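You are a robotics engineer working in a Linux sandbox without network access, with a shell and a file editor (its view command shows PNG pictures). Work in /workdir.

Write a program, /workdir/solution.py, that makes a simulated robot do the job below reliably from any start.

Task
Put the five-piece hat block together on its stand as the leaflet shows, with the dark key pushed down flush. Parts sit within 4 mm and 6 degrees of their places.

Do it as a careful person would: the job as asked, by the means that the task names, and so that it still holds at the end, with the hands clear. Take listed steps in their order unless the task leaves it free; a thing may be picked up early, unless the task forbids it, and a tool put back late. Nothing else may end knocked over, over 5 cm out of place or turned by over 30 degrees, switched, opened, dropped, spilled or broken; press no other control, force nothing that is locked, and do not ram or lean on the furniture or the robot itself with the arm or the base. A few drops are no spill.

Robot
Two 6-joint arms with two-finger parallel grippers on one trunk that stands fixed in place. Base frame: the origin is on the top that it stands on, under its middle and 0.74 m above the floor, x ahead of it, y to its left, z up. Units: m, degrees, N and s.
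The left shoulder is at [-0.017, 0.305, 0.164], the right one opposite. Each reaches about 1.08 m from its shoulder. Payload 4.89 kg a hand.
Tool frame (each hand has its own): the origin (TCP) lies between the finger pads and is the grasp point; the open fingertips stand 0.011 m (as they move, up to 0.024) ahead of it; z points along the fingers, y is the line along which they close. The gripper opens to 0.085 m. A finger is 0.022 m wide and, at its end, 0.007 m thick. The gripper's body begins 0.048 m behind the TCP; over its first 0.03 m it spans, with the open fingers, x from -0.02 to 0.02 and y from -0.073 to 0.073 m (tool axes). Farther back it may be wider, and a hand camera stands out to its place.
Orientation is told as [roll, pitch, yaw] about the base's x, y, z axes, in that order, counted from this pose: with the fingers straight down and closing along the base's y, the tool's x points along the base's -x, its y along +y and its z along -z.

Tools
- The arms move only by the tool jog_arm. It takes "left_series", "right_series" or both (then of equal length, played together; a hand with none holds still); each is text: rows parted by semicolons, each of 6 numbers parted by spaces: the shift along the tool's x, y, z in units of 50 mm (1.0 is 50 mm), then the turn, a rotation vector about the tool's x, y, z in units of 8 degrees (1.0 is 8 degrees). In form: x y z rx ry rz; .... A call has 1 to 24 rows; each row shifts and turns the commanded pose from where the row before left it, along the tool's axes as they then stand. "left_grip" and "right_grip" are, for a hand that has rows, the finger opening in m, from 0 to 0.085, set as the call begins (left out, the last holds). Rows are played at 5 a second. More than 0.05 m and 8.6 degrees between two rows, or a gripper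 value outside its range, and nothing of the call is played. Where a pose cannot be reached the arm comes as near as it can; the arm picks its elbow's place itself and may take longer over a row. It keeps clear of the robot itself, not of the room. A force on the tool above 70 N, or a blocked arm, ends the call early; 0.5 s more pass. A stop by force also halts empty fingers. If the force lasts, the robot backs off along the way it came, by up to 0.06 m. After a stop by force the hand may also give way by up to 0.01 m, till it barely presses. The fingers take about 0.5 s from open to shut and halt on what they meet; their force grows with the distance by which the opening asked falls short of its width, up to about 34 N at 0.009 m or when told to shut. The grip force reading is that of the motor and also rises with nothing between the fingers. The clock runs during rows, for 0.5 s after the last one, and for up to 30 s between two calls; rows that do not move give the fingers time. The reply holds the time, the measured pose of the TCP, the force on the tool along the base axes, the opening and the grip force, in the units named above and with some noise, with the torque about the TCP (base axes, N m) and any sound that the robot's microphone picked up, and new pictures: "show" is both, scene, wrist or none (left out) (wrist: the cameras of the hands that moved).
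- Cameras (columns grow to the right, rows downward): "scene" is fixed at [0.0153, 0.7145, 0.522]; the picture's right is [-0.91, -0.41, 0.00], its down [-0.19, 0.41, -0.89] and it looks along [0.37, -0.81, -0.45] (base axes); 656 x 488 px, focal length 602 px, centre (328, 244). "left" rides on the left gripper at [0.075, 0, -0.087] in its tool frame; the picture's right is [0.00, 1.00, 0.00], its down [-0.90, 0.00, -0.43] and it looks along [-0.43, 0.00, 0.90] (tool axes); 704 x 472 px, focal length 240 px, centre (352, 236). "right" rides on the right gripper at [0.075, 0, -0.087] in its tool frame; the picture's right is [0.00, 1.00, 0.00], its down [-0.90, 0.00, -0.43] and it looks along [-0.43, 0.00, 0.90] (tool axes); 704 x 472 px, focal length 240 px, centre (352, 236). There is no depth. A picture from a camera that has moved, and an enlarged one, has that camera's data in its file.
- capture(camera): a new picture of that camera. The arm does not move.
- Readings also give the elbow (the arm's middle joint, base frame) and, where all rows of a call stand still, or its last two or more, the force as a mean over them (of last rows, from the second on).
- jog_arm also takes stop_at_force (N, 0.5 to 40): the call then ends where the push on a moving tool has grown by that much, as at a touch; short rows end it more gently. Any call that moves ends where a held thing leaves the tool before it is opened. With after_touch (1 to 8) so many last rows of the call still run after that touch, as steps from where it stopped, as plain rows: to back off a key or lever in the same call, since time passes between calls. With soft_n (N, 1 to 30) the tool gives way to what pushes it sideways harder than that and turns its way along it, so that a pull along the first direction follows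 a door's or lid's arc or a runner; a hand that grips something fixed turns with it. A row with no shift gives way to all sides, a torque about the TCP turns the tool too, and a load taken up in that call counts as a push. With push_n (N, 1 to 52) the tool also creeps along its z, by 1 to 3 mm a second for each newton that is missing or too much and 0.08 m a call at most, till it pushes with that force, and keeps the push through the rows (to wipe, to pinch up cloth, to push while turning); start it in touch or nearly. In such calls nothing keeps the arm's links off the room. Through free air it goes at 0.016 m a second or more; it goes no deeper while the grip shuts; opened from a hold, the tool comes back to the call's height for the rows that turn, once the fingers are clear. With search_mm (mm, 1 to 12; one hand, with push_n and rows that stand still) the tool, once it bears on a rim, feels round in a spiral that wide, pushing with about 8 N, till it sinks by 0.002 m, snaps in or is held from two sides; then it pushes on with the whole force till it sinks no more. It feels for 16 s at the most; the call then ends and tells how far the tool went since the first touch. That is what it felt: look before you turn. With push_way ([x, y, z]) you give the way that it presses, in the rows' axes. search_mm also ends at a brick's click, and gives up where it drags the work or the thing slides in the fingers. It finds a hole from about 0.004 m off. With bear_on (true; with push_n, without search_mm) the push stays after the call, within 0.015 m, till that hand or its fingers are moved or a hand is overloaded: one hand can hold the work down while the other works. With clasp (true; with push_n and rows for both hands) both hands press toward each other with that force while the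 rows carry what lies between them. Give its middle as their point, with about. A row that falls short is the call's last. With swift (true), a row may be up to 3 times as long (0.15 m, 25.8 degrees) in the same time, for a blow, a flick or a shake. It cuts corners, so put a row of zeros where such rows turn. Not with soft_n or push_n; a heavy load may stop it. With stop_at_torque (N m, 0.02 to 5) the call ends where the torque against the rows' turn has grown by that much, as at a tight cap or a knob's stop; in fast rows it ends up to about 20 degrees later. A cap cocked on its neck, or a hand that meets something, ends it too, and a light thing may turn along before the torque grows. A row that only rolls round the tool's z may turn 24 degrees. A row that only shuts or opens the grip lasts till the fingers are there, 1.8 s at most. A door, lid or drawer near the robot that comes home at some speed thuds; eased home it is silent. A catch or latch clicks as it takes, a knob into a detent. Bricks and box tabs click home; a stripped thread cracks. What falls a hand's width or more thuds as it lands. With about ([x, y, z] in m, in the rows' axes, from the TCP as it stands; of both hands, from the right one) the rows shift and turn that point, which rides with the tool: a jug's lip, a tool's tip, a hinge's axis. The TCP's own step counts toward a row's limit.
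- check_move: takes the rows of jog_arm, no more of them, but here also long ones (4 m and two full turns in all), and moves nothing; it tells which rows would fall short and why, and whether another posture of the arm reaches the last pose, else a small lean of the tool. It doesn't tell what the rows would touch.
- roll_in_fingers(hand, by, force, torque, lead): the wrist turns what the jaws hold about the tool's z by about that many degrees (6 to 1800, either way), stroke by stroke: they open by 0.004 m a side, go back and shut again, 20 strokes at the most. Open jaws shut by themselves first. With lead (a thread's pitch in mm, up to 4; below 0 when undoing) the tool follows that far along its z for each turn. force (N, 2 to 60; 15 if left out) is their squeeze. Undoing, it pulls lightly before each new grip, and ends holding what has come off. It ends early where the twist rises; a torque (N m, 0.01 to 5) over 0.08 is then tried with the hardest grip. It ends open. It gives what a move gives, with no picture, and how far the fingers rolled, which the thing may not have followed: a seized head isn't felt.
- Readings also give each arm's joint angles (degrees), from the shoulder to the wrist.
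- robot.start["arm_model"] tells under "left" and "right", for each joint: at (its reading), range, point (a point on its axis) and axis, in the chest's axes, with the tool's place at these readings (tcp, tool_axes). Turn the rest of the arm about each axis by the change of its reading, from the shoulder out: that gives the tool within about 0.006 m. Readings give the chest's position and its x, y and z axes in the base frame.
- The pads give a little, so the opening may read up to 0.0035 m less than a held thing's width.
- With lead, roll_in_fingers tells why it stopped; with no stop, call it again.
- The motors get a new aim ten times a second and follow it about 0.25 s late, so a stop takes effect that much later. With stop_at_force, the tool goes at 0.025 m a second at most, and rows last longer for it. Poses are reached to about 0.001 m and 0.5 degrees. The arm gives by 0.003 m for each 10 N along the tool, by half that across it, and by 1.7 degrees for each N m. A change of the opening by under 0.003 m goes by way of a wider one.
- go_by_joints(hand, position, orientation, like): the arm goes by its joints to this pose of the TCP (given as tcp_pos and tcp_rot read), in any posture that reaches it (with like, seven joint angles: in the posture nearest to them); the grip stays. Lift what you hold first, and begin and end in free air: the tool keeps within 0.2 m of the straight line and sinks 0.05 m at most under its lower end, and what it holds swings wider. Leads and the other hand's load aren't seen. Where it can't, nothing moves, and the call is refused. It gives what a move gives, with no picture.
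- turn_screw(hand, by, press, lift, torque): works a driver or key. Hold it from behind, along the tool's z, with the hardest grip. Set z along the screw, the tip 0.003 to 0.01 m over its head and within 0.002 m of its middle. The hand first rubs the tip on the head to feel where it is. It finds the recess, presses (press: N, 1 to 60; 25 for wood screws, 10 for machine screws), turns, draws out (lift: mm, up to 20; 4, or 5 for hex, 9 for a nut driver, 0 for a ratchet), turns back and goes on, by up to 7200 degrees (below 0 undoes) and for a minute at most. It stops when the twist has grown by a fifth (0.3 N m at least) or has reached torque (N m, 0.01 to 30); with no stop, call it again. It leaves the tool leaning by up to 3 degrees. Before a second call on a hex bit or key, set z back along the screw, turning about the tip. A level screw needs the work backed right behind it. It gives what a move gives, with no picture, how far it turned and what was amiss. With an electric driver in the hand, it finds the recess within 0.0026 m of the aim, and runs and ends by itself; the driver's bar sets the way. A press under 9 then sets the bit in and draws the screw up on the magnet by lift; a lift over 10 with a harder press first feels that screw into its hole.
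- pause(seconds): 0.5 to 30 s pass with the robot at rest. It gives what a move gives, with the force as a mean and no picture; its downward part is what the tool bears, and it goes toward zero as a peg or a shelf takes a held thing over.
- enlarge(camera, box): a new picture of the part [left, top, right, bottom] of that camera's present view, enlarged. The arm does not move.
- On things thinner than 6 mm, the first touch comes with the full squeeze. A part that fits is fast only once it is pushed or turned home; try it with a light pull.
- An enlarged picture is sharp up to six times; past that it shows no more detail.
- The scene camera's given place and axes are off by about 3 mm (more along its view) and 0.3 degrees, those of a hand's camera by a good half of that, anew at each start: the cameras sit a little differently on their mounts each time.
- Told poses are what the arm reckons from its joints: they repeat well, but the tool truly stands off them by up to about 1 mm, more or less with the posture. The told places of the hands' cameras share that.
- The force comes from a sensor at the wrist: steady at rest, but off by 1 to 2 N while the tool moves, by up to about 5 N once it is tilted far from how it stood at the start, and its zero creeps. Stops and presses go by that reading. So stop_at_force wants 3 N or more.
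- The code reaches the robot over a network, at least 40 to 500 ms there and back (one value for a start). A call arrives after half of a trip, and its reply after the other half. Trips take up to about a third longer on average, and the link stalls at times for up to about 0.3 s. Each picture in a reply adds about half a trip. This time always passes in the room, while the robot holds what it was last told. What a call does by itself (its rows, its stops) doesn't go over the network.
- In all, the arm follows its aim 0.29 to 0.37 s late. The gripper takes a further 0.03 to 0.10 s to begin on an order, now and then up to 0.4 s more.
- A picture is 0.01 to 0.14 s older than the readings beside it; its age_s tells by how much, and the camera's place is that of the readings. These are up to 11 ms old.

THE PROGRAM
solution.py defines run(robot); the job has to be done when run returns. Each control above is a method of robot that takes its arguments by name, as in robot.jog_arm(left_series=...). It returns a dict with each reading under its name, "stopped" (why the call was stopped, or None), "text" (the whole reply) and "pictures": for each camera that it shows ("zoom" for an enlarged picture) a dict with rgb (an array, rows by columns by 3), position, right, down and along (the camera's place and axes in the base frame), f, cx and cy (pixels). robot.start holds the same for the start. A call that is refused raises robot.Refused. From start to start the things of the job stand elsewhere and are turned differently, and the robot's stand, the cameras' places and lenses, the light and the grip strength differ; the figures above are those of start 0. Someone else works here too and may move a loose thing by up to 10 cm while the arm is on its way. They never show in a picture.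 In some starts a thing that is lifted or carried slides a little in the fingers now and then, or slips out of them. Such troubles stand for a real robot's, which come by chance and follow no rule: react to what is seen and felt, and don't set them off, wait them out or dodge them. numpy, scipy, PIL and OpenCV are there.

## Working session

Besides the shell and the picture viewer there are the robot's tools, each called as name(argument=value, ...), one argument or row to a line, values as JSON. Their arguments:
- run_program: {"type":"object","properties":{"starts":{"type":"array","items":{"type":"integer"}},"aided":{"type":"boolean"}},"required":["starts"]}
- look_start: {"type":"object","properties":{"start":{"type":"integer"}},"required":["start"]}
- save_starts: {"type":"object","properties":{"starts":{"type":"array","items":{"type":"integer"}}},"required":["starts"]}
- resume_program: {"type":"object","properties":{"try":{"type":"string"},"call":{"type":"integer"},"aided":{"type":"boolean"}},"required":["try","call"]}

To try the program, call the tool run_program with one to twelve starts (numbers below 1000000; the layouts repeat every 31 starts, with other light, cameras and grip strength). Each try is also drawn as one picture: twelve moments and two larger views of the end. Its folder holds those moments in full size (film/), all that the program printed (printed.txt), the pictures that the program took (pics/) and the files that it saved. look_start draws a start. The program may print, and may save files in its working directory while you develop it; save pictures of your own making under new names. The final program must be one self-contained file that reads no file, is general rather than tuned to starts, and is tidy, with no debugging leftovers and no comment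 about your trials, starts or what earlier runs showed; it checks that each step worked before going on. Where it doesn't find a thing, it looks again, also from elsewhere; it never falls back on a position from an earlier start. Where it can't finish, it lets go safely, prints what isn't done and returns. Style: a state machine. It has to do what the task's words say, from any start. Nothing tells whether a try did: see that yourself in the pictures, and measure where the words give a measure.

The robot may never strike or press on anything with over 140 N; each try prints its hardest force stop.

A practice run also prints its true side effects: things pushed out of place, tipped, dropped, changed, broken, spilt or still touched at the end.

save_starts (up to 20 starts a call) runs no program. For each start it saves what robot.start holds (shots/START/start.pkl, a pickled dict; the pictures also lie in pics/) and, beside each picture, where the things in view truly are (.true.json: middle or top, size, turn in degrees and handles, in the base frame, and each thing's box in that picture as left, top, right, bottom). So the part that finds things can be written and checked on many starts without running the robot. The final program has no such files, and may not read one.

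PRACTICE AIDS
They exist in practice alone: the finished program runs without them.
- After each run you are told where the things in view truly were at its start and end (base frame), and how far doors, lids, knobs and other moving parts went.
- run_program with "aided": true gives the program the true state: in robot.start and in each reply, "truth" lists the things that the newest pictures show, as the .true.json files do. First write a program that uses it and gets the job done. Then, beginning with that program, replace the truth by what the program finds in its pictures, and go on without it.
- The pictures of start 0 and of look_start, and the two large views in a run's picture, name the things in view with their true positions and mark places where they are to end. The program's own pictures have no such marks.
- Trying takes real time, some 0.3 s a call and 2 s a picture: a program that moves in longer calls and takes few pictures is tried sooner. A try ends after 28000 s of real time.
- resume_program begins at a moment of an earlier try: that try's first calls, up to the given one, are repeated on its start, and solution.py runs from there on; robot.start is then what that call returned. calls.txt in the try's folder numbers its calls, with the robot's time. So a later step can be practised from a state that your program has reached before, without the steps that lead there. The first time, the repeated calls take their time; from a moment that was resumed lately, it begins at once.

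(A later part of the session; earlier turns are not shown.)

```bash
cd /workdir && cat src/c_arm.py src/d_view.py
```

```text
# ---------------------------------------------------------------------------------------------
# The arms: kinematics, and their bodies as balls (rows of x, y, z, radius)
# ---------------------------------------------------------------------------------------------

UPPER_ARM, FOREARM, WRIST_SIDE, WRIST_LINK, TOOL_LENGTH = 0.425, 0.392, 0.134, 0.100, 0.2424
SHOULDER = np.array([0.06, -0.42, 0.164])       # of the right arm; the left is its mirror image
JOINT_LOW = np.array([-165, -90, 12, -60, 22, -170])
JOINT_HIGH = np.array([165, 107, 160, 265, 158, 170])
WIDE_OPEN = 0.085
HAND_PICTURE = np.array([704, 472])
CAMERA = pose_of((0.075, 0, -0.087), np.array([(0, 1, 0), (-0.9026, 0, -0.4305), (-0.4305, 0, 0.9026)]).T)


def ball_row(start, end, radius, count):
    return np.c_[np.linspace(start, end, count), np.full(count, radius)]


MAST = np.vstack([ball_row((0, 0, 0.02), (0, 0, 0.06), 0.047, 2),
                  ball_row((-0.1, -0.014, 0.102), (0.06, -0.014, 0.102), 0.017, 11),
                  ball_row((-0.1, 0.014, 0.102), (0.06, 0.014, 0.102), 0.017, 11),
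                  ball_row((0, 0, 0.11), (-0.18, 0, 0.8), 0.022, 27), [(-0.14, 0, 0.93, 0.11)]])


def fingertip(width):
    """How far the fingertips stand ahead of the TCP at this opening."""
    return np.sqrt(0.057 ** 2 - (width / 2 - 0.006) ** 2) - 0.0326


def hand_balls(width):
    """The gripper in the tool frame. The last two balls are its camera."""
    y, z, rows = width / 2 / MM, fingertip(width) / MM, []
    rows.append(ball_row((-7, y + 3.5, z - 4), (7, y + 3.5, z - 4), 4, 3))
    for x in (-1, 1):
        rows.append(ball_row((4.5 * x, y + 6.8, z - 12), (4.5 * x, y + 6.8, z - 39), 6.8, 4))
        rows.append(ball_row((6 * x, y + 9, z - 47), (6 * x, y + 25, z - 51), 8.5, 2))
        rows.append(ball_row((5 * x, y + 27, z - 60), (5 * x, 57 + y / 5, -66 - 0.55 * y), 8.5, 4))
        rows.append(ball_row((11 * x, y + 2, z - 56), (11 * x, 13, -82), 8, 4))
        rows.append(np.array([(5 * x, 10, -62, 14), (0, 24, -82, 21), (16 * x, 16, -110, 17)]))
    half = np.vstack(rows)
    rest = [(0, 0, -128, 40), (0, 0, -155, 42), (-41, 0, -94, 18), (-41, 0, -112, 18), (55, 0, -113, 10), (81, 0, -99, 25)]
    return np.vstack([half, half * (1, -1, 1, 1), rest]) * MM


class Kinematics:
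    """One arm, elbow up. Joint angles come as rows of six."""

    def __init__(self, hand):
        self.mirror = np.array([1.0, -1.0 if hand == "left" else 1.0, 1.0])
        self.flip = np.outer(np.r_[self.mirror, 1], np.r_[self.mirror, 1])

    @staticmethod
    def links(joints):
        q = np.radians(np.atleast_2d(joints)).T[..., None]
        out = np.cos(q[0]) * (1, 0, 0) + np.sin(q[0]) * (0, 1, 0)
        side = np.cross(UP, out)
        elbow = SHOULDER + UPPER_ARM * (np.sin(q[1]) * out + np.cos(q[1]) * UP)
        wrist = elbow + FOREARM * (np.sin(q[1] + q[2]) * out + np.cos(q[1] + q[2]) * UP)
        dip = q[1] + q[2] - q[3]
        link = np.cos(dip) * out - np.sin(dip) * UP
        z = np.cos(q[4]) * side - np.sin(q[4]) * (np.sin(dip) * out + np.cos(dip) * UP)
        x = -np.cos(q[5]) * link - np.sin(q[5]) * np.cross(z, link)
        return out, side, elbow, wrist, link, x, z

    def tool(self, joints):
        _, side, _, wrist, link, x, z = self.links(joints)
        poses = np.tile(np.eye(4), (len(z), 1, 1))
        poses[:, :3] = np.stack([x, np.cross(z, x), z, wrist + WRIST_SIDE * side + WRIST_LINK * link + TOOL_LENGTH * z], 2)
        return poses * self.flip

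    def joints(self, poses):
        """Joint angles for tool poses; NaN where the arm cannot get there."""
        poses = np.reshape(poses, (-1, 4, 4)) * self.flip
        x, z = poses[:, :3, 0], poses[:, :3, 2]
        centre = poses[:, :3, 3] - TOOL_LENGTH * z - SHOULDER
        with np.errstate(invalid="ignore"):
            q0 = np.arctan2(centre[:, 1], centre[:, 0]) - np.arcsin(WRIST_SIDE / np.hypot(centre[:, 0], centre[:, 1]))
            out = np.stack([np.cos(q0), np.sin(q0), 0 * q0], 1)
            dip = np.arctan2(-dot(z, out), -z[:, 2])
            link = np.cos(dip)[:, None] * out - np.sin(dip)[:, None] * UP
            far, high = dot(centre - WRIST_LINK * link, out), centre[:, 2] - WRIST_LINK * link[:, 2]
            q2 = np.arccos((far ** 2 + high ** 2 - UPPER_ARM ** 2 - FOREARM ** 2) / (2 * UPPER_ARM * FOREARM))
            q1 = np.arctan2(far, high) - np.arctan2(FOREARM * np.sin(q2), UPPER_ARM + FOREARM * np.cos(q2))
            q4 = np.arccos(dot(z, np.cross(UP, out)))
            q5 = np.arctan2(-dot(np.cross(z, link), x), -dot(link, x))
        return np.degrees(np.stack([q0, q1, q2, q1 + q2 - dip, q4, q5], 1))

    def body(self, joints, bulky=False):
        """Balls of the arm for each row of joints: (base and shoulder, upper arm, forearm and wrist).

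        bulky: as far out as the arm bumps into things, which is farther than it looks.
        """
        out, side, elbow, wrist, link, _, z = self.links(joints)
        shoulder = SHOULDER + 0 * side
        centre = wrist + WRIST_SIDE * side + WRIST_LINK * link
        more = 0.018 * bulky

        def row(start, end, radius, count):
            places = np.linspace(start, end, count, axis=1) * self.mirror
            return np.concatenate([places, np.full((*places.shape[:2], 1), radius)], 2)

        root = [row(shoulder - 0.15 * UP, shoulder - 0.15 * UP, 0.077, 1),
                row(shoulder - 0.09 * UP, shoulder + 0.02 * UP, 0.063 + more, 4),
                row(shoulder + 0.04 * side, shoulder + 0.16 * side, 0.061, 7)]
        upper = [row(shoulder + 0.138 * side, elbow + 0.138 * side, 0.088 if bulky else 0.056, 12),
                 row(elbow, elbow + 0.16 * side, 0.062 + more, 4)]
        outer = [row(0.85 * elbow + 0.15 * wrist, wrist, 0.046 + more, 9),
                 row(wrist - 0.02 * side, wrist + WRIST_SIDE * side, 0.046 + more, 5),
                 row(centre - 0.13 * link, centre, 0.046 + more, 4),
                 row(centre - 0.03 * z, centre + 0.065 * z, 0.045 + more, 4)]
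        return tuple(np.concatenate(rows, 1) for rows in (root, upper, outer))


def carried_balls(poses, balls):
    """Balls given in the tool frame, at each of the tool's poses."""
    poses = np.reshape(poses, (-1, 4, 4))
    places = balls[:, :3] @ poses[:, :3, :3].transpose(0, 2, 1) + poses[:, None, :3, 3]
    return np.concatenate([places, np.broadcast_to(balls[:, 3:], (*places.shape[:2], 1))], 2)


def ball_gap(some, others, within=0.05):
    """The least distance between two sets of balls, or `within` if none is nearer."""
    for _ in range(2):
        low, high = (others[:, :3] - others[:, 3:]).min(0) - within, (others[:, :3] + others[:, 3:]).max(0) + within
        near = some[((some[:, :3] + some[:, 3:] > low) & (some[:, :3] - some[:, 3:] < high)).all(1)]
        if not len(near):
            return within
        some, others = others, near
    return min(within, (cdist(some[:, :3], others[:, :3]) - some[:, 3:] - others[:, 3]).min())



# ---------------------------------------------------------------------------------------------
# Pictures
# ---------------------------------------------------------------------------------------------

class View:
    """One picture, with its camera's pose and the robot's own depth in it."""

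    def __init__(self, picture, robot_balls):
        axes = np.array([picture["right"], picture["down"], picture["along"]]).T
        self.pose = pose_of(picture["position"], Rotation.from_matrix(axes).as_matrix())
        self.focal, self.middle = picture["f"], np.array([picture["cx"], picture["cy"]]) - 0.5
        self.rgb = np.ascontiguousarray(picture["rgb"])
        self.size = np.array(self.rgb.shape[1::-1])

        # Brass stands out by its yellowness. Edges are kept as doubled angles, so that both senses are one.
        smooth = cv2.GaussianBlur(self.rgb.astype(np.float32), (0, 0), 0.7 + self.focal / 3000)
        self.yellow = (smooth[..., 1] - smooth[..., 2]) / (smooth[..., 1] + 20)
        layers = np.dstack([np.sqrt(smooth + 4), 8 * self.yellow])
        across, down = cv2.Sobel(layers, -1, 1, 0, scale=1 / 8), cv2.Sobel(layers, -1, 0, 1, scale=1 / 8)
        self.edges = np.dstack([(across ** 2 - down ** 2).mean(2), (2 * across * down).mean(2)])
        self.edges /= max(0.15, 2.2 * np.median(np.linalg.norm(self.edges, axis=2)) ** 0.5) ** 2

        pixels = np.stack(np.meshgrid(*(np.arange(0, n, 4) + 1.5 for n in self.size)), -1)
        rays = unit(np.dstack([(pixels - self.middle) / self.focal, np.ones(pixels.shape[:2])])).astype(np.float32)
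        self.robot_depth = np.full(pixels.shape[:2], np.inf, np.float32)
        for centre, radius in zip(apply(inverse(self.pose), robot_balls[:, :3]), robot_balls[:, 3] + 1.5 * MM):
            if centre[2] > 0 and centre @ centre > radius ** 2:
                covered = rays @ centre.astype(np.float32) > np.sqrt(centre @ centre - radius ** 2)
                self.robot_depth[covered] = np.minimum(self.robot_depth[covered], np.linalg.norm(centre) - radius)

    @property
    def eye(self):
        return self.pose[:3, 3]

    def project(self, points):
        local = apply(inverse(self.pose), points)
        return self.middle + self.focal * local[..., :2] / local[..., 2:].clip(1e-3)

    def shows(self, points):
        """Which of the points are in the picture and not behind the robot."""
        pixels = self.project(points)
        cells = pixels.clip(0, self.size - 1).astype(int) // 4
        inside = ((pixels > 3) & (pixels < self.size - 4)).all(-1)
        return inside & (self.robot_depth[cells[..., 1], cells[..., 0]] > np.linalg.norm(points - self.eye, axis=-1))

    def ridges(self):
        """The edge field thinned to lines and saturated."""
        power = np.linalg.norm(self.edges, axis=2)
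        angle = np.arctan2(self.edges[..., 1], self.edges[..., 0]) / 2
        u, v = np.meshgrid(*(np.arange(n, dtype=np.float32) for n in self.size))
        sides = [sample(power, u + k * np.cos(angle), v + k * np.sin(angle)) for k in (1, -1)]
        return self.edges * ((power >= np.maximum(*sides)) * power / (power ** 2 + 2))[..., None]


def sample(image, u, v):
    return cv2.remap(image, u.astype(np.float32, copy=False), v.astype(np.float32, copy=False), cv2.INTER_LINEAR)
```

```bash
cd /workdir && cat src/e_find.py
```

```text
# ---------------------------------------------------------------------------------------------
# Finding and measuring things
# ---------------------------------------------------------------------------------------------

# How far a thing may be from where it is thought to be: mm along x, y, z and degrees about them.
FREE, FLAT = (20, 20, 10, 10, 10, 20), (20, 20, 0.1, 0.03, 0.03, 20)
KNOWN, SEATED, IN_FINGERS = (4, 4, 1, 0.5, 0.5, 3), (2, 2, 0.5, 0.3, 0.3, 2), (5, 0.6, 5, 1.5, 6, 0.8)


def visible_edges(part, view, others):
    """Indices of the part's edge points that nothing hides in the view."""
    seen = part.shape.edges_seen_from(apply(inverse(part.pose), view.eye))
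    seen = seen[view.shows(apply(part.pose, part.shape.points[seen]))]
    for other in others:
        if other is not part and other.pose is not None and len(seen):
            seen = seen[~other.hides(apply(part.pose, part.shape.points[seen]), view.eye)]
    return seen


def match_edges(part, seen, view, camera, reach):
    """For edge points of the part, the best picture edge across each within about the reach.

    Returns the points, the direction in space in which each is measured, how far the picture edge
    lies that way, the size of a pixel there and a weight from 0 to 1.
    """
    points = apply(part.pose, part.shape.points[seen])
    local = apply(inverse(camera), points)
    tangents = part.shape.tangents[seen] @ (camera[:3, :3].T @ part.pose[:3, :3]).T
    plane = np.cross(local, tangents)
    facing = np.linalg.norm(plane, axis=1) / np.linalg.norm(local, axis=1)
    normals = unit(plane[:, :2])
    pixel = local[:, 2] / view.focal * np.linalg.norm(plane[:, :2], axis=1) / (np.linalg.norm(plane, axis=1) + 1e-12) + 1e-9
    spread = np.hypot(reach / pixel, 0.5).clip(0, 20)[:, None]
    steps = np.arange(-1, 1.001, 1 / np.ceil(4 * np.median(spread) + 3)) * (2 * np.median(spread) + 1.5)
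    u, v = (view.middle + view.focal * local[:, :2] / local[:, 2:]).T[..., None] + normals.T[..., None] * steps
    field = sample(view.edges, u, v)
    power = field[..., 0] * (normals[:, :1] ** 2 - normals[:, 1:] ** 2) + field[..., 1] * 2 * normals[:, :1] * normals[:, 1:]
    aligned = (power / (np.linalg.norm(field, axis=2) + 1e-6)).clip(0)[:, 1:-1]
    before, here, after = power[:, :-2], power[:, 1:-1], power[:, 2:]
    offsets = steps[1:-1] + (steps[1] - steps[0]) * ((after - before) / (2 * (2 * here - before - after) + 1e-6)).clip(-0.5, 0.5)
    weights = ((here >= before) & (here > after)) * aligned ** 2 * here.clip(0) / (here.clip(0) + 1) * np.exp(-0.5 * (offsets / spread) ** 2)
    best = np.arange(len(seen)), weights.argmax(1)
    directions = unit(plane) @ camera[:3, :3].T * np.sign(dot(plane[:, :2], normals))[:, None]
    return points, directions, offsets[best] * pixel, pixel, weights[best], facing


def fit(freedom, views, others=(), reaches=(8, 6, 4, 3, 2, 1.5, 1, 0.7, 0.5)):
    """Move parts till their edges lie on those of the pictures; the cameras may give a little too.

    freedom maps each part to how far it may be off: (x, y, z in mm, turns about x, y, z), along
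    the base's axes or along those given after it. Returns for each part the share of its edges
    in view that the pictures confirm, and how many metres of edge are in view.
    """
    parts, starts = list(freedom), [part.pose for part in freedom]
    scale = np.array([MM] * 3 + [np.radians(1)] * 3)
    priors = []
    for spread, *axes in freedom.values():
        frame = np.kron(np.eye(2), axes[0][:3, :3] if axes else np.eye(3))
        priors.append(frame @ np.diag((scale * spread) ** -2.0) @ frame.T)
    priors += [np.diag((scale * (1.5, 1.5, 1.5, 0.2, 0.2, 0.2)) ** -2.0)] * len(views)
    cameras, seen = [view.pose for view in views], {}
    for step, reach in enumerate(reaches):
        matrix = block_diag(*priors)
        pull = matrix @ np.concatenate([twist_between(part.pose, start, part.shape.centre) for part, start in zip(parts, starts)]
                                       + [twist_between(camera, view.pose) for camera, view in zip(cameras, views)])
        found = np.zeros((len(parts), 2))
        for (i, part), (k, view) in itertools.product(enumerate(parts), enumerate(views)):
            if step % 3 == 0:
                seen[i, k] = visible_edges(part, view, {*parts, *others})
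            if len(seen[i, k]) < 4:
                continue
            points, directions, offsets, pixel, weights, facing = match_edges(part, seen[i, k], view, cameras[k], reach * MM)
            lengths = part.shape.spacing * part.shape.showing[seen[i, k]] * facing * np.minimum(1, 1.5 * MM / pixel)
            found[i] += lengths @ weights, lengths.sum()
            weights = weights * lengths / 0.008 / ((0.4 * pixel) ** 2 + (0.3 * MM) ** 2 + (0.3 * reach * MM) ** 2)
            rows = np.c_[directions, np.cross(points - part.centre, directions), -directions, np.cross(directions, points - view.eye)]
            slots = np.r_[6 * i + np.arange(6), 6 * (len(parts) + k) + np.arange(6)]
            matrix[np.ix_(slots, slots)] += rows.T @ (rows * weights[:, None])
            pull[slots] += rows.T @ (weights * offsets)
        twists = np.linalg.solve(matrix, pull).reshape(-1, 6)
        for part, twist in zip(parts, twists):
            part.pose = nudged(part.pose, twist, part.centre)
        cameras = [nudged(camera, twist, camera[:3, 3]) for camera, twist in zip(cameras, twists[len(parts):])]
    return {part: (shown / (length + 0.02), length) for part, (shown, length) in zip(parts, found)}


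def slid_pose(part, tool, view, others):
    """The pose of a held part that suits the view best, of those to which it may have slid."""
    others, ranked = [other for other in others if other is not part], []
    for x, z, angle in itertools.product((0, -12, 12), (0, 12, 24), (0, -14, 14)):
        trial = Part(part.shape, tool @ shift(x * MM, 0, z * MM) @ turn("y", angle) @ inverse(tool) @ part.pose)
        share, _ = fit({trial: (IN_FINGERS, tool)}, [view], others, (6, 5, 4, 3, 2, 1.5, 1, 0.7))[trial]
        distance, angle = gap(part.pose, trial.pose, apply(inverse(part.pose), tool[:3, 3]))
        ranked.append((share - 2 * distance - 0.002 * angle, trial.pose))
    return max(ranked, key=lambda entry: entry[0])[1]


def colour_of(part, views, others):
    """The redness and the yellowness of what the pictures show where the part should be."""
    inner = apply(part.pose, part.shape.centre + 0.5 * (part.shape.skin - part.shape.centre))
    colours = [np.full((1, 3), 128)]
    for view in views:
        points = inner[view.shows(inner)]
        for other in others:
            points = points[~other.hides(points, view.eye)]
        pixels = view.project(points).round().astype(int)
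        colours.append(view.rgb[pixels[:, 1], pixels[:, 0]])
    red, green, blue = np.vstack(colours).T
    return np.median((red - green) / (red - blue + 1).clip(1)), np.median((green - blue) / (green + 20))


class Search:
    """Looks for a shape anywhere in a region, in every way that it can stand or lie."""

    def __init__(self, views, known):
        self.views, self.known, self.random = views, known, np.random.default_rng(0)
        self.ridges, self.masks, self.maps = [], [], {}
        for view in views:
            mask = cv2.resize(np.uint8(np.isinf(view.robot_depth)), view.size, interpolation=cv2.INTER_NEAREST)
            ridges = view.ridges()
            for part in known:
                corners = apply(inverse(view.pose) @ part.pose, part.shape.corners)
                if part.shape.height > 0.04 and corners[:, 2].min() > 0.01:
                    outline = cv2.convexHull(np.int32(view.project(apply(part.pose, part.shape.corners)).clip(-5000, 5000)))
                    cv2.fillConvexPoly(mask, outline, 0)
                    cv2.polylines(mask, [outline], True, 0, 2)
                seen = visible_edges(part, view, ())
                ends = part.shape.points[seen, None] + part.shape.tangents[seen, None] * part.shape.spacing * np.array([[-0.6], [0.6]])
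                claimed = cv2.polylines(np.zeros_like(mask), np.int32(view.project(apply(part.pose, ends)).round()), False, 1, 4)
                ridges[claimed > 0] *= 0.2
            self.ridges.append(ridges * mask[..., None])
            self.masks.append(mask.astype(np.float32))

    def blurred(self, k, tolerance):
        if (k, tolerance) not in self.maps:
            view = self.views[k]
            sigma = max(0.8, tolerance * view.focal / (1.1 * view.eye[2]))
            field = cv2.GaussianBlur(self.ridges[k], (0, 0), sigma) * sigma * 2.5
            field /= np.linalg.norm(field, axis=2, keepdims=True).clip(0.8)
            self.maps[k, tolerance] = np.dstack([field * self.masks[k][..., None], self.masks[k]]).astype(np.float32)
        return self.maps[k, tolerance]

    def support(self, shape, turns, places, tolerance, count):
        """For each pose, the share of the shape's edges that have picture edges near them."""
        some = np.searchsorted(np.cumsum(shape.showing), (np.arange(count) + self.random.random(count)) / count * shape.showing.sum())
        points, tangents, first, second = (np.float32(a[some]) for a in (shape.points, shape.tangents, shape.first, shape.second))
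        found, shown = np.zeros((2, len(places)))
        for k, view in enumerate(self.views):
            within = np.flatnonzero(view.shows(places + turns @ shape.centre) | (shape.radius > 0.1))
            for batch in np.array_split(within, len(within) // 500 + 1) if len(within) else ():
                eyes = np.float32(np.einsum("nij,ni->nj", turns[batch], view.eye - places[batch]))
                front, back = eyes @ first.T > dot(first, points), eyes @ second.T > dot(second, points)
                seen = (shape.convex[some] & (front != back)) | (shape.sharp[some] & front & back)
                axes = np.float32(view.pose[:3, :3].T @ turns[batch]).transpose(1, 0, 2)
                x, y, z = axes @ points.T + np.float32(apply(inverse(view.pose), places[batch])).T[..., None]
                dx, dy, dz = axes @ tangents.T
                z = 1 / z.clip(0.02)
                x, y = x * z, y * z
                dx, dy = dx - x * dz, dy - y * dz
                middle = np.float32(view.middle)
                field = sample(self.blurred(k, tolerance), x * float(view.focal) + middle[0], y * float(view.focal) + middle[1])
                along = (field[..., 0] * (dy * dy - dx * dx) - 2 * field[..., 1] * dx * dy) / (dx * dx + dy * dy + 1e-9)
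                worth = np.minimum(1, (view.focal * z[:, 0] / 600) ** 2) / seen.sum(1).clip(4)
                found[batch] += (along * seen).sum(1) * worth
                shown[batch] += (field[..., 2] * seen).sum(1) * worth
        return found / (shown + 1)

    def brass(self, shape, turns, places, tolerance, count):
        """For each pose of the peg, how much its axis shows the colour of brass."""
        points = places[:, None] + turns[:, None, :, 2] * np.linspace(0.1, 0.9, 5)[:, None] * shape.height
        found, shown = np.zeros((2, len(places)))
        for view, mask in zip(self.views, self.masks):
            brass = cv2.GaussianBlur((view.yellow * 4 - 1.4).clip(0, 1) * mask, (0, 0), 0.4 * tolerance * view.focal / view.eye[2])
            for batch in np.array_split(np.arange(len(places)), len(places) // 20000 + 1):
                pixels = view.project(points[batch])
                found[batch] += sample(brass, pixels[..., 0], pixels[..., 1]).mean(1)
                shown[batch] += sample(mask, pixels[..., 0], pixels[..., 1]).mean(1)
        return found / (shown + 1)

    def candidates(self, shape, low, high, wanted):
        grid = float(np.clip(shape.radius / 3.5, 0.008, 0.018))
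        spots = np.mgrid[low[0]:high[0]:grid, low[1]:high[1]:grid].reshape(2, -1).T
        ground = np.full(len(spots), BOARD / 2)
        for stand in (thing for thing in self.known if thing.shape is STAND and shape not in FLAT_ON_TABLE):
            ground[STAND.solids[0].distance(apply(inverse(stand.pose), np.c_[spots, ground])) < 0] = PLATEAU
        turns, places = [], []
        for rest in shape.rests:
            corners = apply(rest, shape.corners - shape.centre)
            twinned = any(abs((rest @ twin @ rest.T)[0, 0] + 1) < 0.01 and (rest @ twin @ rest.T)[2, 2] > 0.99 for twin in shape.twins)
            for heading in np.arange(0, 180 if twinned else 360, 360 if shape is PEG and rest[2, 2] > 0.9 else 20):
                axes = (turn("z", heading) @ rest)[:3, :3]
                turns.append(np.broadcast_to(axes, (len(spots), 3, 3)))
                places.append(np.c_[spots, ground - corners[:, 2].min()] - axes @ shape.centre)
        turns, places = np.concatenate(turns), np.concatenate(places)
        for tolerance, count, keep, brood in ((0.008, 40, 3000, 4), (0.008, 100, 1500, 6), (0.005, 100, 800, 8), (0.005, 120, 400, 10),
                                              (0.003, 140, 300, 10), (0.003, 140, 300, 0)):
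            score = (self.brass if shape is PEG else self.support)(shape, turns, places, tolerance, count)
            centres = places + turns @ shape.centre
            order = np.argsort(-score)[:20 * keep]
            cells = np.round(centres[order, :2] / 0.03) @ (1, 1000)
            sort = np.argsort(cells, kind="stable")
            rank = np.empty(len(order))
            rank[sort] = np.arange(len(order)) - np.searchsorted(cells[sort], cells[sort])
            order = order[rank < keep / 25][:keep]
            turns, centres = turns[order], centres[order]
            if brood:
                wobble = self.random.normal(size=(brood, len(order), 6)) * (np.arange(brood) > 0)[:, None, None]
                wobble = wobble.reshape(-1, 6) * tolerance * np.r_[0.6, 0.6, 0.3, np.array([0.3, 0.3, 0.7]) / shape.radius]
                turns = Rotation.from_rotvec(wobble[:, 3:]).as_matrix() @ np.tile(turns, (brood, 1, 1))
                centres = np.tile(centres, (brood, 1)) + wobble[:, :3]
            places = centres - turns @ shape.centre
        best = []
        for axes, place in zip(turns, places):
            part = Part(shape, pose_of(place, axes))
            if len(best) < wanted and not any(part.like(other, 0.015, 25) for other in best):
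                best.append(part)
        return best

    def best(self, shape, low, high):
        """The pose at which the shape is seen most surely, and how surely, from 0 to 1."""
        found, most = None, 0.0
        for part in self.candidates(shape, low, high, 8):
            if shape in FLAT_ON_TABLE:
                part.pose = pose_of(part.pose[:3, 3] * (1, 1, 0)) @ turn("z", heading_of(part.pose))
            share, length = fit({part: (FLAT if shape in FLAT_ON_TABLE else FREE,)}, self.views, self.known)[part]
            merit = share * length / (length + 6 * shape.radius)
            if merit > most and self.plausible(part):
                found, most = part.pose, merit
        return found, most

    def plausible(self, part):
        """Whether it has the right colour, rests on something and is not inside another thing."""
        skin = apply(part.pose, part.shape.skin)
        nearest = min((other.distance(skin) for other in self.known), default=1)
        red, yellow = colour_of(part, self.views, self.known)
        coloured = {PEG: yellow > 0.36, KEY: red - yellow > 0.2, SHORT: red - yellow < 0.22, LONG: red - yellow < 0.22}
        return coloured.get(part.shape, True) and nearest > -0.009 and -0.008 < part.lowest and min(nearest, part.lowest) < 0.012
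```

```bash
cd /workdir && cat src/f_cell.py
```

```text
# ---------------------------------------------------------------------------------------------
# Moving
# ---------------------------------------------------------------------------------------------

FOLDED = (-15, 50, 35, 90, 0)       # the joints after the first of an arm that waits
OWN_SIDE, TURNED_BACK = -30, 80     # its first joint


class Setback(Exception):
    """A step did not work. The state machine goes on from what it then sees."""


class Arm:
    """One arm's latest readings, what it holds, and its calls to the robot."""

    def __init__(self, robot, hand):
        self.robot, self.hand, self.model = robot, hand, Kinematics(hand)
        self.focal = robot.start["pictures"][hand]["f"]
        self.load = None        # the part in the fingers
        self.grasp = None       # its pose in the tool frame
        self.read(robot.start)

    def read(self, reply):
        self.pose = pose_of(reply[f"{self.hand}_tcp_pos"]) @ turn("xyz", *reply[f"{self.hand}_tcp_rot"]) @ FINGERS_DOWN
        self.joints = np.delete(np.array(reply[f"{self.hand}_joint angles"], float), 2)
        self.width = float(np.clip(reply[f"{self.hand}_width"], 0, WIDE_OPEN))
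        self.force = np.array(reply[f"{self.hand}_contact_force"], float)
        if self.load:
            self.load.pose = self.pose @ self.grasp

    def balls(self, bulky=False):
        links = [part[0] for part in self.model.body(self.joints, bulky)]
        return np.vstack([*links, carried_balls(self.pose, hand_balls(self.width))[0]])

    @contextmanager
    def supposed_at(self, joints):
        """For the time being, think of the arm as being at these joint angles."""
        real = self.joints, self.pose
        self.joints, self.pose = joints, self.model.tool(joints)[0]
        try:
            yield
        finally:
            self.joints, self.pose = real

    def rows_to(self, poses):
        steps = [inverse(a) @ b for a, b in zip([self.pose, *poses], poses)]
        rows = [np.r_[step[:3, 3] / 0.05, Rotation.from_matrix(step[:3, :3]).as_rotvec(degrees=True) / 8] for step in steps]
        return "; ".join(" ".join(f"{value:.5f}" for value in row) for row in rows)

    def play(self, poses, grip=None, **options):
        """Go through the poses, one a row. Returns why the robot stopped early, if it did."""
        if grip is not None:
            options[f"{self.hand}_grip"] = float(np.clip(grip, 0, WIDE_OPEN))
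        for first in range(0, len(poses), 24):
            reply = self.robot.jog_arm(**{f"{self.hand}_series": self.rows_to(poses[first:first + 24])}, **options)
            self.read(reply)
            if reply["stopped"]:
                return reply["stopped"]
            distance, angle = gap(self.pose, poses[first:first + 24][-1])
            if "push_n" not in options and (distance > 0.012 or angle > 3):
                return "the arm fell short"
        return None

    def line(self, goal, step=0.02, **options):
        distance, angle = gap(self.pose, goal)
        return self.play(straight(self.pose, goal, int(max(distance / step, angle / 4)) + 1), **options)

    def rest(self, rows=2, **options):
        return self.play([self.pose] * rows, **options)

    def settle(self, goal):
        """Take out the last fraction of a millimetre."""
        for _ in range(3):
            distance, angle = gap(self.pose, goal)
            if distance < 0.25 * MM and angle < 0.15:
                return
            if self.line(goal, step=0.005):
                raise Setback(f"the {self.hand} arm could not get to its pose")

    def travel(self, route):
        """Follow a list of joint waypoints, easing in and out of each leg."""
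        pace = 0.6 if self.load else 1.0
        for start, end in zip(route, route[1:]):
            poses = self.model.tool(np.linspace(start, end, 25))
            distance, angle = np.max([gap(a, b) for a, b in zip(poses, poses[1:])], 0) * 24
            rows = int(max(distance / 0.038, angle / 6, np.abs(end - start).max() / 8) / pace) + 3
            speed = np.minimum(np.minimum(np.arange(1, rows + 1), np.arange(rows, 0, -1)), 3)
            stopped = self.play(list(self.model.tool(start + np.outer(np.cumsum(speed) / speed.sum(), end - start))))
            if stopped:
                raise Setback(f"the {self.hand} arm was stopped on its way: {stopped}")


class Cell:
    """Both arms and the things on the table: plans motions that keep clear, and takes pictures."""

    def __init__(self, robot):
        self.robot = robot
        self.arms = [Arm(robot, hand) for hand in HANDS]
        self.things = []
        self.ceiling = 0.28     # the height below which unknown things may stand
        self.random = np.random.default_rng(0)

    def other(self, arm):
        return self.arms[self.arms[0] is arm]

    def is_free(self, arm, joints, slack=0.015, width=None, holding=None, touching=(), resting_on=None):
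        """Whether the arm keeps clear of everything at these rows of joint angles.

        slack: the distance kept by hand and load; holding: (part, grasp) in place of the present
        load; touching: parts that the hand may touch; resting_on: things that the load may touch,
        in which case it may touch the table too and keeps no distance from the rest.
        """
        joints = np.atleast_2d(joints)
        if not ((joints > JOINT_LOW) & (joints < JOINT_HIGH)).all():
            return False
        part, grasp = holding or (arm.load, arm.grasp)
        tools = arm.model.tool(joints)
        root, upper, outer = arm.model.body(joints)
        bulk = np.concatenate(arm.model.body(joints, bulky=True), 1)
        hand = carried_balls(tools, hand_balls(arm.width if width is None else width))
        load = carried_balls(tools @ grasp, np.pad(part.shape.skin, ((0, 0), (0, 1)))) if part else hand[:, :0]
        links, ends, skin = bulk.reshape(-1, 4), hand.reshape(-1, 4), load.reshape(-1, 4)
        if resting_on is None:
            ends = np.vstack([ends, skin])
        if (ends[:, 2] - ends[:, 3]).min() < self.ceiling + slack or (outer[..., 2] - outer[..., 3]).min() < self.ceiling + 0.025:
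            return False
        for thing in self.things:
            if thing is part or thing.pose is None:
                continue
            if thing not in touching and thing.distance(ends[:, :3], ends[:, 3], slack) < slack:
                return False
            if resting_on is not None and thing not in resting_on and thing.distance(skin[:, :3], within=0) < -0.002:
                return False
            nearest = thing.distance(links[:, :3], links[:, 3], 0.006)
            if nearest < 0.006 and nearest < self.shoulder_gap(arm, thing):
                return False
        fixed = np.vstack([MAST, self.other(arm).balls(bulky=True)])
        if ball_gap(links, fixed) < 0.004 or ball_gap(ends, fixed) < np.clip(slack, 0.008, 0.015):
            return False
        if part and (ball_gap(skin, fixed) < 0 or ball_gap(skin, bulk[:, :root.shape[1] + 3].reshape(-1, 4)) < 0):
            return False
        front = np.concatenate([hand, load], 1)
        return all(ball_gap(np.vstack([hand[k], outer[k, -8:]]), np.vstack([root[k], upper[k]])) > 0.015
                   and ball_gap(front[k], np.vstack([upper[k, 3:], outer[k, :9]])) > 0.01 for k in range(0, len(joints), 2))

    @staticmethod
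    def shoulder_gap(arm, thing):
        """How near the shoulder is to a thing now; it may always stay that near."""
        root, upper, _ = arm.model.body(arm.joints, bulky=True)
        balls = np.vstack([root[0], upper[0, :2]])
        return thing.distance(balls[:, :3], balls[:, 3], 0.01) - 0.3 * MM

    def line_is_free(self, arm, start, end, **how):
        distance, angle = gap(start, end)
        joints = arm.model.joints([start, *straight(start, end, int(max(distance / 0.01, angle / 3)) + 1)])
        return np.abs(np.diff(joints, axis=0)).max() < 15 and self.is_free(arm, joints, **how)

    def leg_is_free(self, arm, start, end, **how):
        if not np.isfinite([start, end]).all():
            return False
        steps = int(max(gap(*arm.model.tool([start, end]))[0] / 0.012, np.abs(end - start).max() / 3)) + 2
        rows = np.linspace(start, end, steps)
        return self.is_free(arm, rows[::-5], **how) and self.is_free(arm, rows, **how)

    def backed_off(self, arm, pose, way, distances, **how):
        """The nearest of some poses along a line at which the arm is in free air, or None."""
        for distance in distances:
            if self.is_free(arm, arm.model.joints(pose_of(way * distance) @ pose), **how):
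                return pose_of(way * distance) @ pose
        return None

    def route(self, arm, goal, start=None, **how):
        """Joint waypoints that lead to the goal without touching anything, or None."""
        start = arm.joints if start is None else start
        ends = arm.model.tool([start, goal])
        if not self.is_free(arm, goal, **how):
            return None
        lowest = 0 if arm.load or "holding" in how else 0.2
        ways = [[start, goal]] if ends[:, 2, 3].min() >= lowest else []
        for height in max(lowest, ends[:, 2, 3].max()) + np.array([0, 0.03, 0.06, 0.1, 0.16, 0.25]):
            raised = arm.model.joints([shift(z=height - end[2, 3]) @ end for end in ends])
            ways.append([start, *raised, goal])
        for _ in range(25):
            via = start + (goal - start) * self.random.random()
            via[1:] += self.random.normal((-5, -20, -20, 0, 0), (15, 20, 25, 15, 20))
            ways.append([start, via, goal])
        for way in ways:
            way = [start] + [b for a, b in zip(way, way[1:]) if not np.abs(b - a).max() < 0.05]
            if all(self.leg_is_free(arm, a, b, **how) for a, b in zip(way, way[1:])):
                return way
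        return None

    def go(self, arm, pose):
        """Travel to a pose in free air, with less room to spare only where it has to be."""
        for slack in (0.015, 0.008, 0.003):
            route = self.route(arm, arm.model.joints(pose)[0], slack=slack)
            if route:
                return arm.travel(route)
        raise Setback(f"the {arm.hand} arm has no free way")

    def berth(self, arm, base=OWN_SIDE):
        """Joint angles at which the arm can wait: folded up high, and turned toward the base angle as far as it can."""
        turning = np.linspace([arm.joints[0], *FOLDED], [base, *FOLDED], 40)
        shoulder = arm.model.body(turning, bulky=True)[1][:, :1]
        for thing in self.things:
            if thing.pose is not None and thing.distance(shoulder[:, 0, :3], shoulder[:, 0, 3]) < 0.009:
                least = min(0.009, self.shoulder_gap(arm, thing))
                free = [thing.distance(ball[:, :3], ball[:, 3]) > least for ball in shoulder[:len(turning)]]
                turning = turning[:max(1, [*free, False].index(False))]
        return turning[-1]

    def park(self, arm, berth=None):
        """Take the arm to a berth; the other arm makes way if it has to."""
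        berth = self.berth(arm) if berth is None else berth
        for mover, goal in ((arm, berth), (self.other(arm), self.berth(self.other(arm))), (arm, berth)):
            if np.abs(arm.joints - berth).max() < 2:
                return
            route = self.route(mover, goal, slack=0.008) or self.route(mover, goal, slack=0.002)
            if route:
                mover.travel(route)

    def robot_balls(self, without_camera_of=None):
        return np.vstack([MAST, *(arm.balls()[:-2 if arm is without_camera_of else None] for arm in self.arms)])

    def picture(self, arm, around=None):
        """A view from the arm's camera: the whole picture, or an enlargement round some points."""
        balls = self.robot_balls(arm)
        if around is None:
            return View(self.robot.capture(camera=arm.hand)["pictures"][arm.hand], balls)
        local = apply(inverse(arm.pose @ CAMERA), around)
        pixels = (HAND_PICTURE / 2 + arm.focal * local[:, :2] / local[:, 2:].clip(0.02)).clip(0, HAND_PICTURE)
        half = np.array([4 / 3, 1]) * max(45, (np.ptp(pixels, axis=0) / 2 * (3 / 4, 1)).max() + 8)
        half = np.minimum(half, HAND_PICTURE / 2)
        middle = ((pixels.min(0) + pixels.max(0)) / 2).clip(half, HAND_PICTURE - half)
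        box = [int(value) for value in (*(middle - half), *(middle + half))]
        return View(self.robot.enlarge(camera=arm.hand, box=box)["pictures"]["zoom"], balls)

    def viewpoint(self, arm, spots, distance, earlier, keep_base=False):
        """A route to where the arm's camera sees the spots well and from a new side, and its merit."""
        count = 6000 if keep_base else 1200
        dip, bearing, roll = np.radians(self.random.uniform((35, 0, 0), (90, 360, 360), (count, 3))).T
        forward = -np.stack([np.cos(dip) * np.cos(bearing), np.cos(dip) * np.sin(bearing), np.sin(dip)], 1)
        right = unit(np.cross(forward, np.stack([np.cos(roll), np.sin(roll), 0 * roll], 1)))
        cameras = np.tile(np.eye(4), (count, 1, 1))
        eyes = spots[self.random.integers(len(spots), size=count)] - forward * distance * self.random.uniform(0.9, 1.4, (count, 1))
        cameras[:, :3] = np.stack([right, np.cross(forward, right), forward, eyes], 2)
        joints = arm.model.joints(cameras @ turn("x", -16) @ inverse(CAMERA))
        joints = joints[((joints > JOINT_LOW) & (joints < JOINT_HIGH)).all(1)]
        if keep_base:
            joints = joints[(np.abs(joints[:, 0] - arm.joints[0]) < 8) & (np.abs(joints[:, 1]) < 42)]
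            joints[:, 0] = arm.joints[0]
        tools = arm.model.tool(joints)
        joints = joints[tools[:, 2, 2] < -0.55]
        cameras = arm.model.tool(joints) @ CAMERA

        offsets = spots - cameras[:, None, :3, 3]
        local, rays = offsets @ cameras[:, :3, :3], unit(offsets)
        depth = local[..., 2]
        merit = ((np.abs(local[..., 0]) < 1.2 * depth) & (local[..., 1] > -0.85 * depth) & (local[..., 1] < 0.08 * depth)) * 1.0
        merit *= np.minimum(1, distance / np.linalg.norm(offsets, axis=2)) ** 2 * (-rays[..., 2] / 0.8).clip(0, 1)
        for view in earlier:
            apart = np.degrees(np.arccos(dot(rays, unit(spots - view.eye)).clip(-1, 1)))
            worth = view.shows(spots) * np.minimum(1, distance / np.linalg.norm(spots - view.eye, axis=1)) ** 2
            merit *= 1 - worth * (1 - 0.65 * np.minimum(1, apart / 45))
        effort = 1 + np.abs(joints - arm.joints) @ (2, 1, 1, 1, 1, 0.7) / 900
        ranked = []
        for k in np.argsort(-merit.sum(1) / effort)[:250]:
            if len(ranked) < 25 and self.is_free(arm, joints[k], slack=0.03):
                eye = cameras[k, :3, 3]
                balls = np.vstack([MAST, self.other(arm).balls(), *(part[0] for part in arm.model.body(joints[k])[:2])])
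                along = (rays[k] @ (balls[:, :3] - eye).T).clip(0, np.linalg.norm(offsets[k], axis=1)[:, None])
                hidden = (np.linalg.norm(eye + along[..., None] * rays[k][:, None] - balls[:, :3], axis=2) < balls[:, 3]).any(1)
                for thing in self.things:
                    if thing.pose is not None and thing.distance(spots) > 0:
                        hidden |= thing.hides(spots, eye)
                ranked.append((-merit[k, ~hidden].sum() / effort[k], k))
        for worth, k in sorted(ranked):
            route = self.route(arm, joints[k]) if worth < 0 else None
            if route:
                return route, -worth
        return None, 0
```

```bash
cd /workdir && cat src/g_plan.py
```

```text
# ---------------------------------------------------------------------------------------------
# Choosing how to take a part and put it down
# ---------------------------------------------------------------------------------------------

# Where the fingers may pinch: (point in mm, heading of the tool, thickness in mm, cost).
PINCHES = {
    PEG: [((0, 0, z), heading, 16, cost) for z, cost in ((41, 0), (37, 1), (30, 0), (24, 0), (18, 0))
          for heading in range(0, 360, 30 if z > 30 else 90)],
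    COLLAR: [((101 * np.cos(a), 87 * np.sin(a), 18), np.degrees(np.arctan2(101 * np.sin(a), 87 * np.cos(a))) + side, 12,
              0.5 * abs(np.cos(a))) for a in np.radians(range(0, 360, 30)) for side in (90, -90)],
    SHORT: [(point, heading + side, thickness, cost) for side in (0, 180) for point, heading, thickness, cost in (
        ((58, 0, 80), 0, 43, 0), ((59, 0, 62), 0, 43, 0.5), ((61.5, 0, 78), 90, 59, 3.5), ((62.5, 0, 56), 90, 61, 3))],
    LONG: [((0, 50, 77), side, 56, 0) for side in (0, 180)],
    KEY: [((0, 0, z), heading + side, thickness, cost + extra) for side in (0, 180) for z, cost in ((84, 0), (58, 0.5))
          for heading, thickness, extra in ((90, 63, 0), (0, 54, 3))],
}
LEANS = {PEG: (*range(-70, 71, 10), -90, 90), COLLAR: (0,), LONG: range(-40, 41, 10),
         SHORT: range(-110, 111, 10), KEY: range(-110, 111, 10)}
LIFTS = [UP] + [unit(turn("z", heading)[:3, 0] + slope * UP) for slope in (1.2, 0.4) for heading in range(0, 360, 45)]

# The way into a seat, as offsets (mm) in the seat's frame: it begins in free air, the part is
# aimed at the second point, and it is lowered by touch from the last.
ENTRIES = {
    PEG: [(0, 0, 59), (0, 0, 32), (0, 0, 27)],
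    COLLAR: [(0, 0, 50), (0, 0, 16), (0, 0, 9)],
    SHORT: [(-5, 0, 50), (-5, 0, 26), (-4, 0, 3), (0.3, 0, 3)],
    LONG: [(0, 25, 50), (0, 8, 26), (0, 0.4, 21)],
    KEY: [(0, 0, 140), (0, 0, 118), (0, 0, 113)],
}
SET_DOWN = (50, 16, 10)
LET_GO_ABOVE = {KEY: 0.04}


@dataclass(eq=False)
class Transfer:
    """How one arm takes a part to a seat on the stand, or with no seat to a free spot."""
    arm: Arm
    part: Part
    twin: np.ndarray
    grasp: np.ndarray           # the part's pose in the tool frame
    thickness: float
    goal: np.ndarray
    seat: np.ndarray
    cost: float
    opening: float = None
    hover: np.ndarray = None
    lifted: np.ndarray = None
    origin: np.ndarray = None
    berth: np.ndarray = None    # where the other arm waits

    @property
    def pick(self):
        return self.part.pose @ self.twin @ inverse(self.grasp)

    def entry(self, grasp):
        """The tool's poses on the way in."""
        if self.seat is None:
            return [shift(z=height * MM) @ self.goal @ inverse(grasp) for height in SET_DOWN]
        return [self.goal @ pose_of(np.array(offset) * MM) @ inverse(grasp) for offset in ENTRIES[self.part.shape]]


def steepness(tools):
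    """How far the fingers are from pointing straight down."""
    return np.degrees(np.arccos(-tools[..., 2, 2].clip(-1, 1)))


def transfers(arm, part, goals):
    """All ways to take the part to one of the goals (pose, seat), the easiest first."""
    shape, options = part.shape, []
    if shape is PEG:    # it is round: roll its frame so that the y axis is level
        part.pose = part.pose @ turn("z", np.degrees(np.arctan2(part.pose[2, 1], part.pose[2, 0])))
    for twin, (point, heading, thickness, cost), lean, beyond in itertools.product(
            shape.twins, PINCHES[shape], LEANS[shape], (8, 3, 0)):
        if beyond < 8 and not (shape is PEG and lean):
            continue
        tool = pose_of(np.array(point) * MM) @ turn("z", heading) @ FINGERS_DOWN @ turn("y", lean)
        grasp = inverse(tool @ shift(z=beyond * MM - fingertip(thickness * MM)))
        pick = part.pose @ twin @ inverse(grasp)
        if steepness(pick) > 76 or abs(pick[2, 1]) > 0.35:
            continue
        fit_for_seat = point[2] > 30 if shape is PEG else abs(lean) <= 30 and point[2] > shape.height / MM - 35
        for goal, seat in goals:
            steep = max(steepness(pick), steepness(goal @ inverse(grasp)))
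            if steep < 76 and (seat is None or fit_for_seat):
                effort = cost + steep / 10 + (8 - beyond) / 3 + 8 * abs(pick[2, 1]) * (shape is PEG)
                options.append(Transfer(arm, part, twin, grasp, thickness * MM, goal, seat, effort))
    if not options:
        return []
    picks = arm.model.joints([option.pick for option in options])
    places = arm.model.joints([option.goal @ inverse(option.grasp) for option in options])
    margin = np.min([picks - JOINT_LOW, JOINT_HIGH - picks, places - JOINT_LOW, JOINT_HIGH - places], (0, 2))
    for option, pick, place, spare in zip(options, picks, places, margin):
        option.cost += np.abs(pick - place).max() / 100 + np.abs(pick - arm.joints).max() / 400 + max(0, 15 - spare) / 8
    return sorted((option for option, spare in zip(options, margin) if spare > 3), key=lambda option: option.cost)


def way_up(cell, arm, pose, part, grasp, width, slack):
    """The pose in free air to which the hand can draw a part that it has just gripped, or None."""
    loaded = {"width": width, "holding": (part, grasp)}
    skin = apply(pose @ grasp, part.shape.skin)
    beneath = [thing for thing in cell.things if thing is not part and thing.pose is not None and thing.distance(skin) < 0.004]
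    for way in LIFTS:
        lifted = cell.backed_off(arm, pose, way, (0.045, 0.08, 0.13, 0.17), slack=slack + 0.004, **loaded)
        if lifted is not None and cell.line_is_free(arm, pose, lifted, slack=0, resting_on=beneath if way is UP else (), **loaded):
            return lifted
    return None


def can_take(cell, option, slack):
    """Whether the hand gets to the part, round it and away with it; if so, notes how."""
    arm, part, pick = option.arm, option.part, option.pick
    near = min(slack, max(part.lowest, 0.0) / 2 + 0.0015) if part.shape is PEG else slack
    if not cell.is_free(arm, arm.model.joints(pick), slack=near, width=option.thickness, touching=[part]):
        return False
    for spare in (0.026, 0.014, 0.009):
        option.opening = min(WIDE_OPEN, option.thickness + spare)
        hand = carried_balls(pick, hand_balls(option.opening))[0]
        if part.distance(hand[:, :3], hand[:, 3]) < 0.0025:
            continue
        option.hover = cell.backed_off(arm, pick, -pick[:3, 2], (0.07, 0.1, 0.14, 0.18), slack=slack + 0.005, width=option.opening)
        if option.hover is not None and cell.line_is_free(arm, option.hover, pick, slack=near, width=option.opening, touching=[part]):
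            option.lifted = way_up(cell, arm, pick, part, option.grasp, option.thickness, slack)
            return option.lifted is not None and bool(cell.route(arm, arm.model.joints(option.hover)[0], width=option.opening, slack=slack))
    return False


def can_put(cell, option, grasp):
    """Whether the hand gets the part into its goal and can let go there."""
    arm, part, entry = option.arm, option.part, option.entry(grasp)
    last = option.goal @ inverse(grasp)
    if option.seat is not None:
        last = shift(z=LET_GO_ABOVE.get(part.shape, 0)) @ last
    fixed = [thing for thing in cell.things if thing.seat is not None or thing.shape in FLAT_ON_TABLE]
    how = {"slack": 0.001, "width": option.thickness + 0.012, "holding": (part, grasp)}
    return (cell.is_free(arm, arm.model.joints(entry[0]), slack=0.01, width=option.thickness, holding=(part, grasp))
            and cell.line_is_free(arm, entry[1], last, resting_on=fixed, **how)
            and cell.line_is_free(arm, entry[0], entry[1], resting_on=fixed, **how)
            and cell.line_is_free(arm, last, last @ shift(z=-0.07), resting_on=cell.things, **how))


def plan_transfer(cell, arm, part, goals, useful=lambda option: True):
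    """The easiest transfer that is free from end to end and leads on, or None."""
    options, useless = transfers(arm, part, goals), set()
    for slack in (0.008, 0.003):
        taken, failures = {}, 0
        for option in options:
            if id(option.grasp) not in taken:
                taken[id(option.grasp)] = option if can_take(cell, option, slack) else None
            first = taken[id(option.grasp)]
            if first is None or id(option.goal) in useless or not can_put(cell, option, option.grasp):
                continue
            option.opening, option.hover, option.lifted = first.opening, first.hover, first.lifted
            lifted, gate = arm.model.joints([option.lifted, option.entry(option.grasp)[0]])
            if cell.route(arm, gate, start=lifted, width=option.thickness, holding=(part, option.grasp), slack=slack):
                if useful(option):
                    return option
                useless.add(id(option.goal))
            failures += 1
            if failures == 10:
                break
    return None


def levelled(axes):
    """The nearest attitude in which one of the three axes is vertical."""
    most = np.abs(axes[2]).argmax()
    return pose_of(axes=Rotation.align_vectors([UP], [axes[:, most] * np.sign(axes[2, most])])[0].as_matrix() @ axes)


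def free_spots(cell, part, attitude, count=30):
    """Goals at which the part could rest in this attitude on a level place, with room all round."""
    others = [thing for thing in cell.things if thing is not part and thing.pose is not None]
    boards = [thing for thing in others if thing.shape in (PIECE_BOARD, COLLAR_BOARD)]
    rest = attitude @ pose_of(-part.shape.centre)
    rest = shift(z=-apply(rest, part.shape.corners)[:, 2].min()) @ rest
    spots = []
    for x, y, heading in cell.random.uniform((0.12, -0.47, 0), (0.62, 0.47, 360), (900, 3)):
        pose = shift(x, y) @ turn("z", heading) @ rest
        corners = apply(pose, part.shape.corners)
        if np.abs(corners[:, 1]).max() > 0.5 or cdist(np.abs(corners[:, :2]), [np.abs(SHOULDER[:2])]).min() < 0.225:
            continue
        foot = corners[corners[:, 2] < BOARD + 0.002]
        outside = [(np.abs(apply(inverse(board.pose), foot)[:, :2]) - board.shape.corners[:, :2].max(0)).max(1) for board in boards]
        if any(edge.max() > -0.01 and edge.min() < 0.012 for edge in outside):
            continue
        pose = shift(z=BOARD * any(edge.max() < 0 for edge in outside)) @ pose
        skin = apply(pose, part.shape.skin)
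        if all(board.shape.solids[-1].distance(apply(inverse(board.pose), skin)).min() > 0.015 for board in boards if board.shape is COLLAR_BOARD):
            room = min(thing.distance(skin, within=0.07) for thing in others if thing not in boards)
            if room > 0.02:
                spots.append((np.linalg.norm(apply(pose, part.shape.centre) - part.centre) / 10 - room, pose))
    spots.sort(key=lambda spot: spot[0] + cell.random.uniform(0, 0.04))
    return [(pose, None) for _, pose in spots[:count]]


@contextmanager
def supposing(poses):
    """For the time being, think of the parts as being at these poses, or as gone."""
    real = {part: (part.pose, part.seat) for part in poses}
    for part, pose in poses.items():
        part.pose, part.seat = pose, None
    try:
        yield
    finally:
        for part, (pose, seat) in real.items():
            part.pose, part.seat = pose, seat
```

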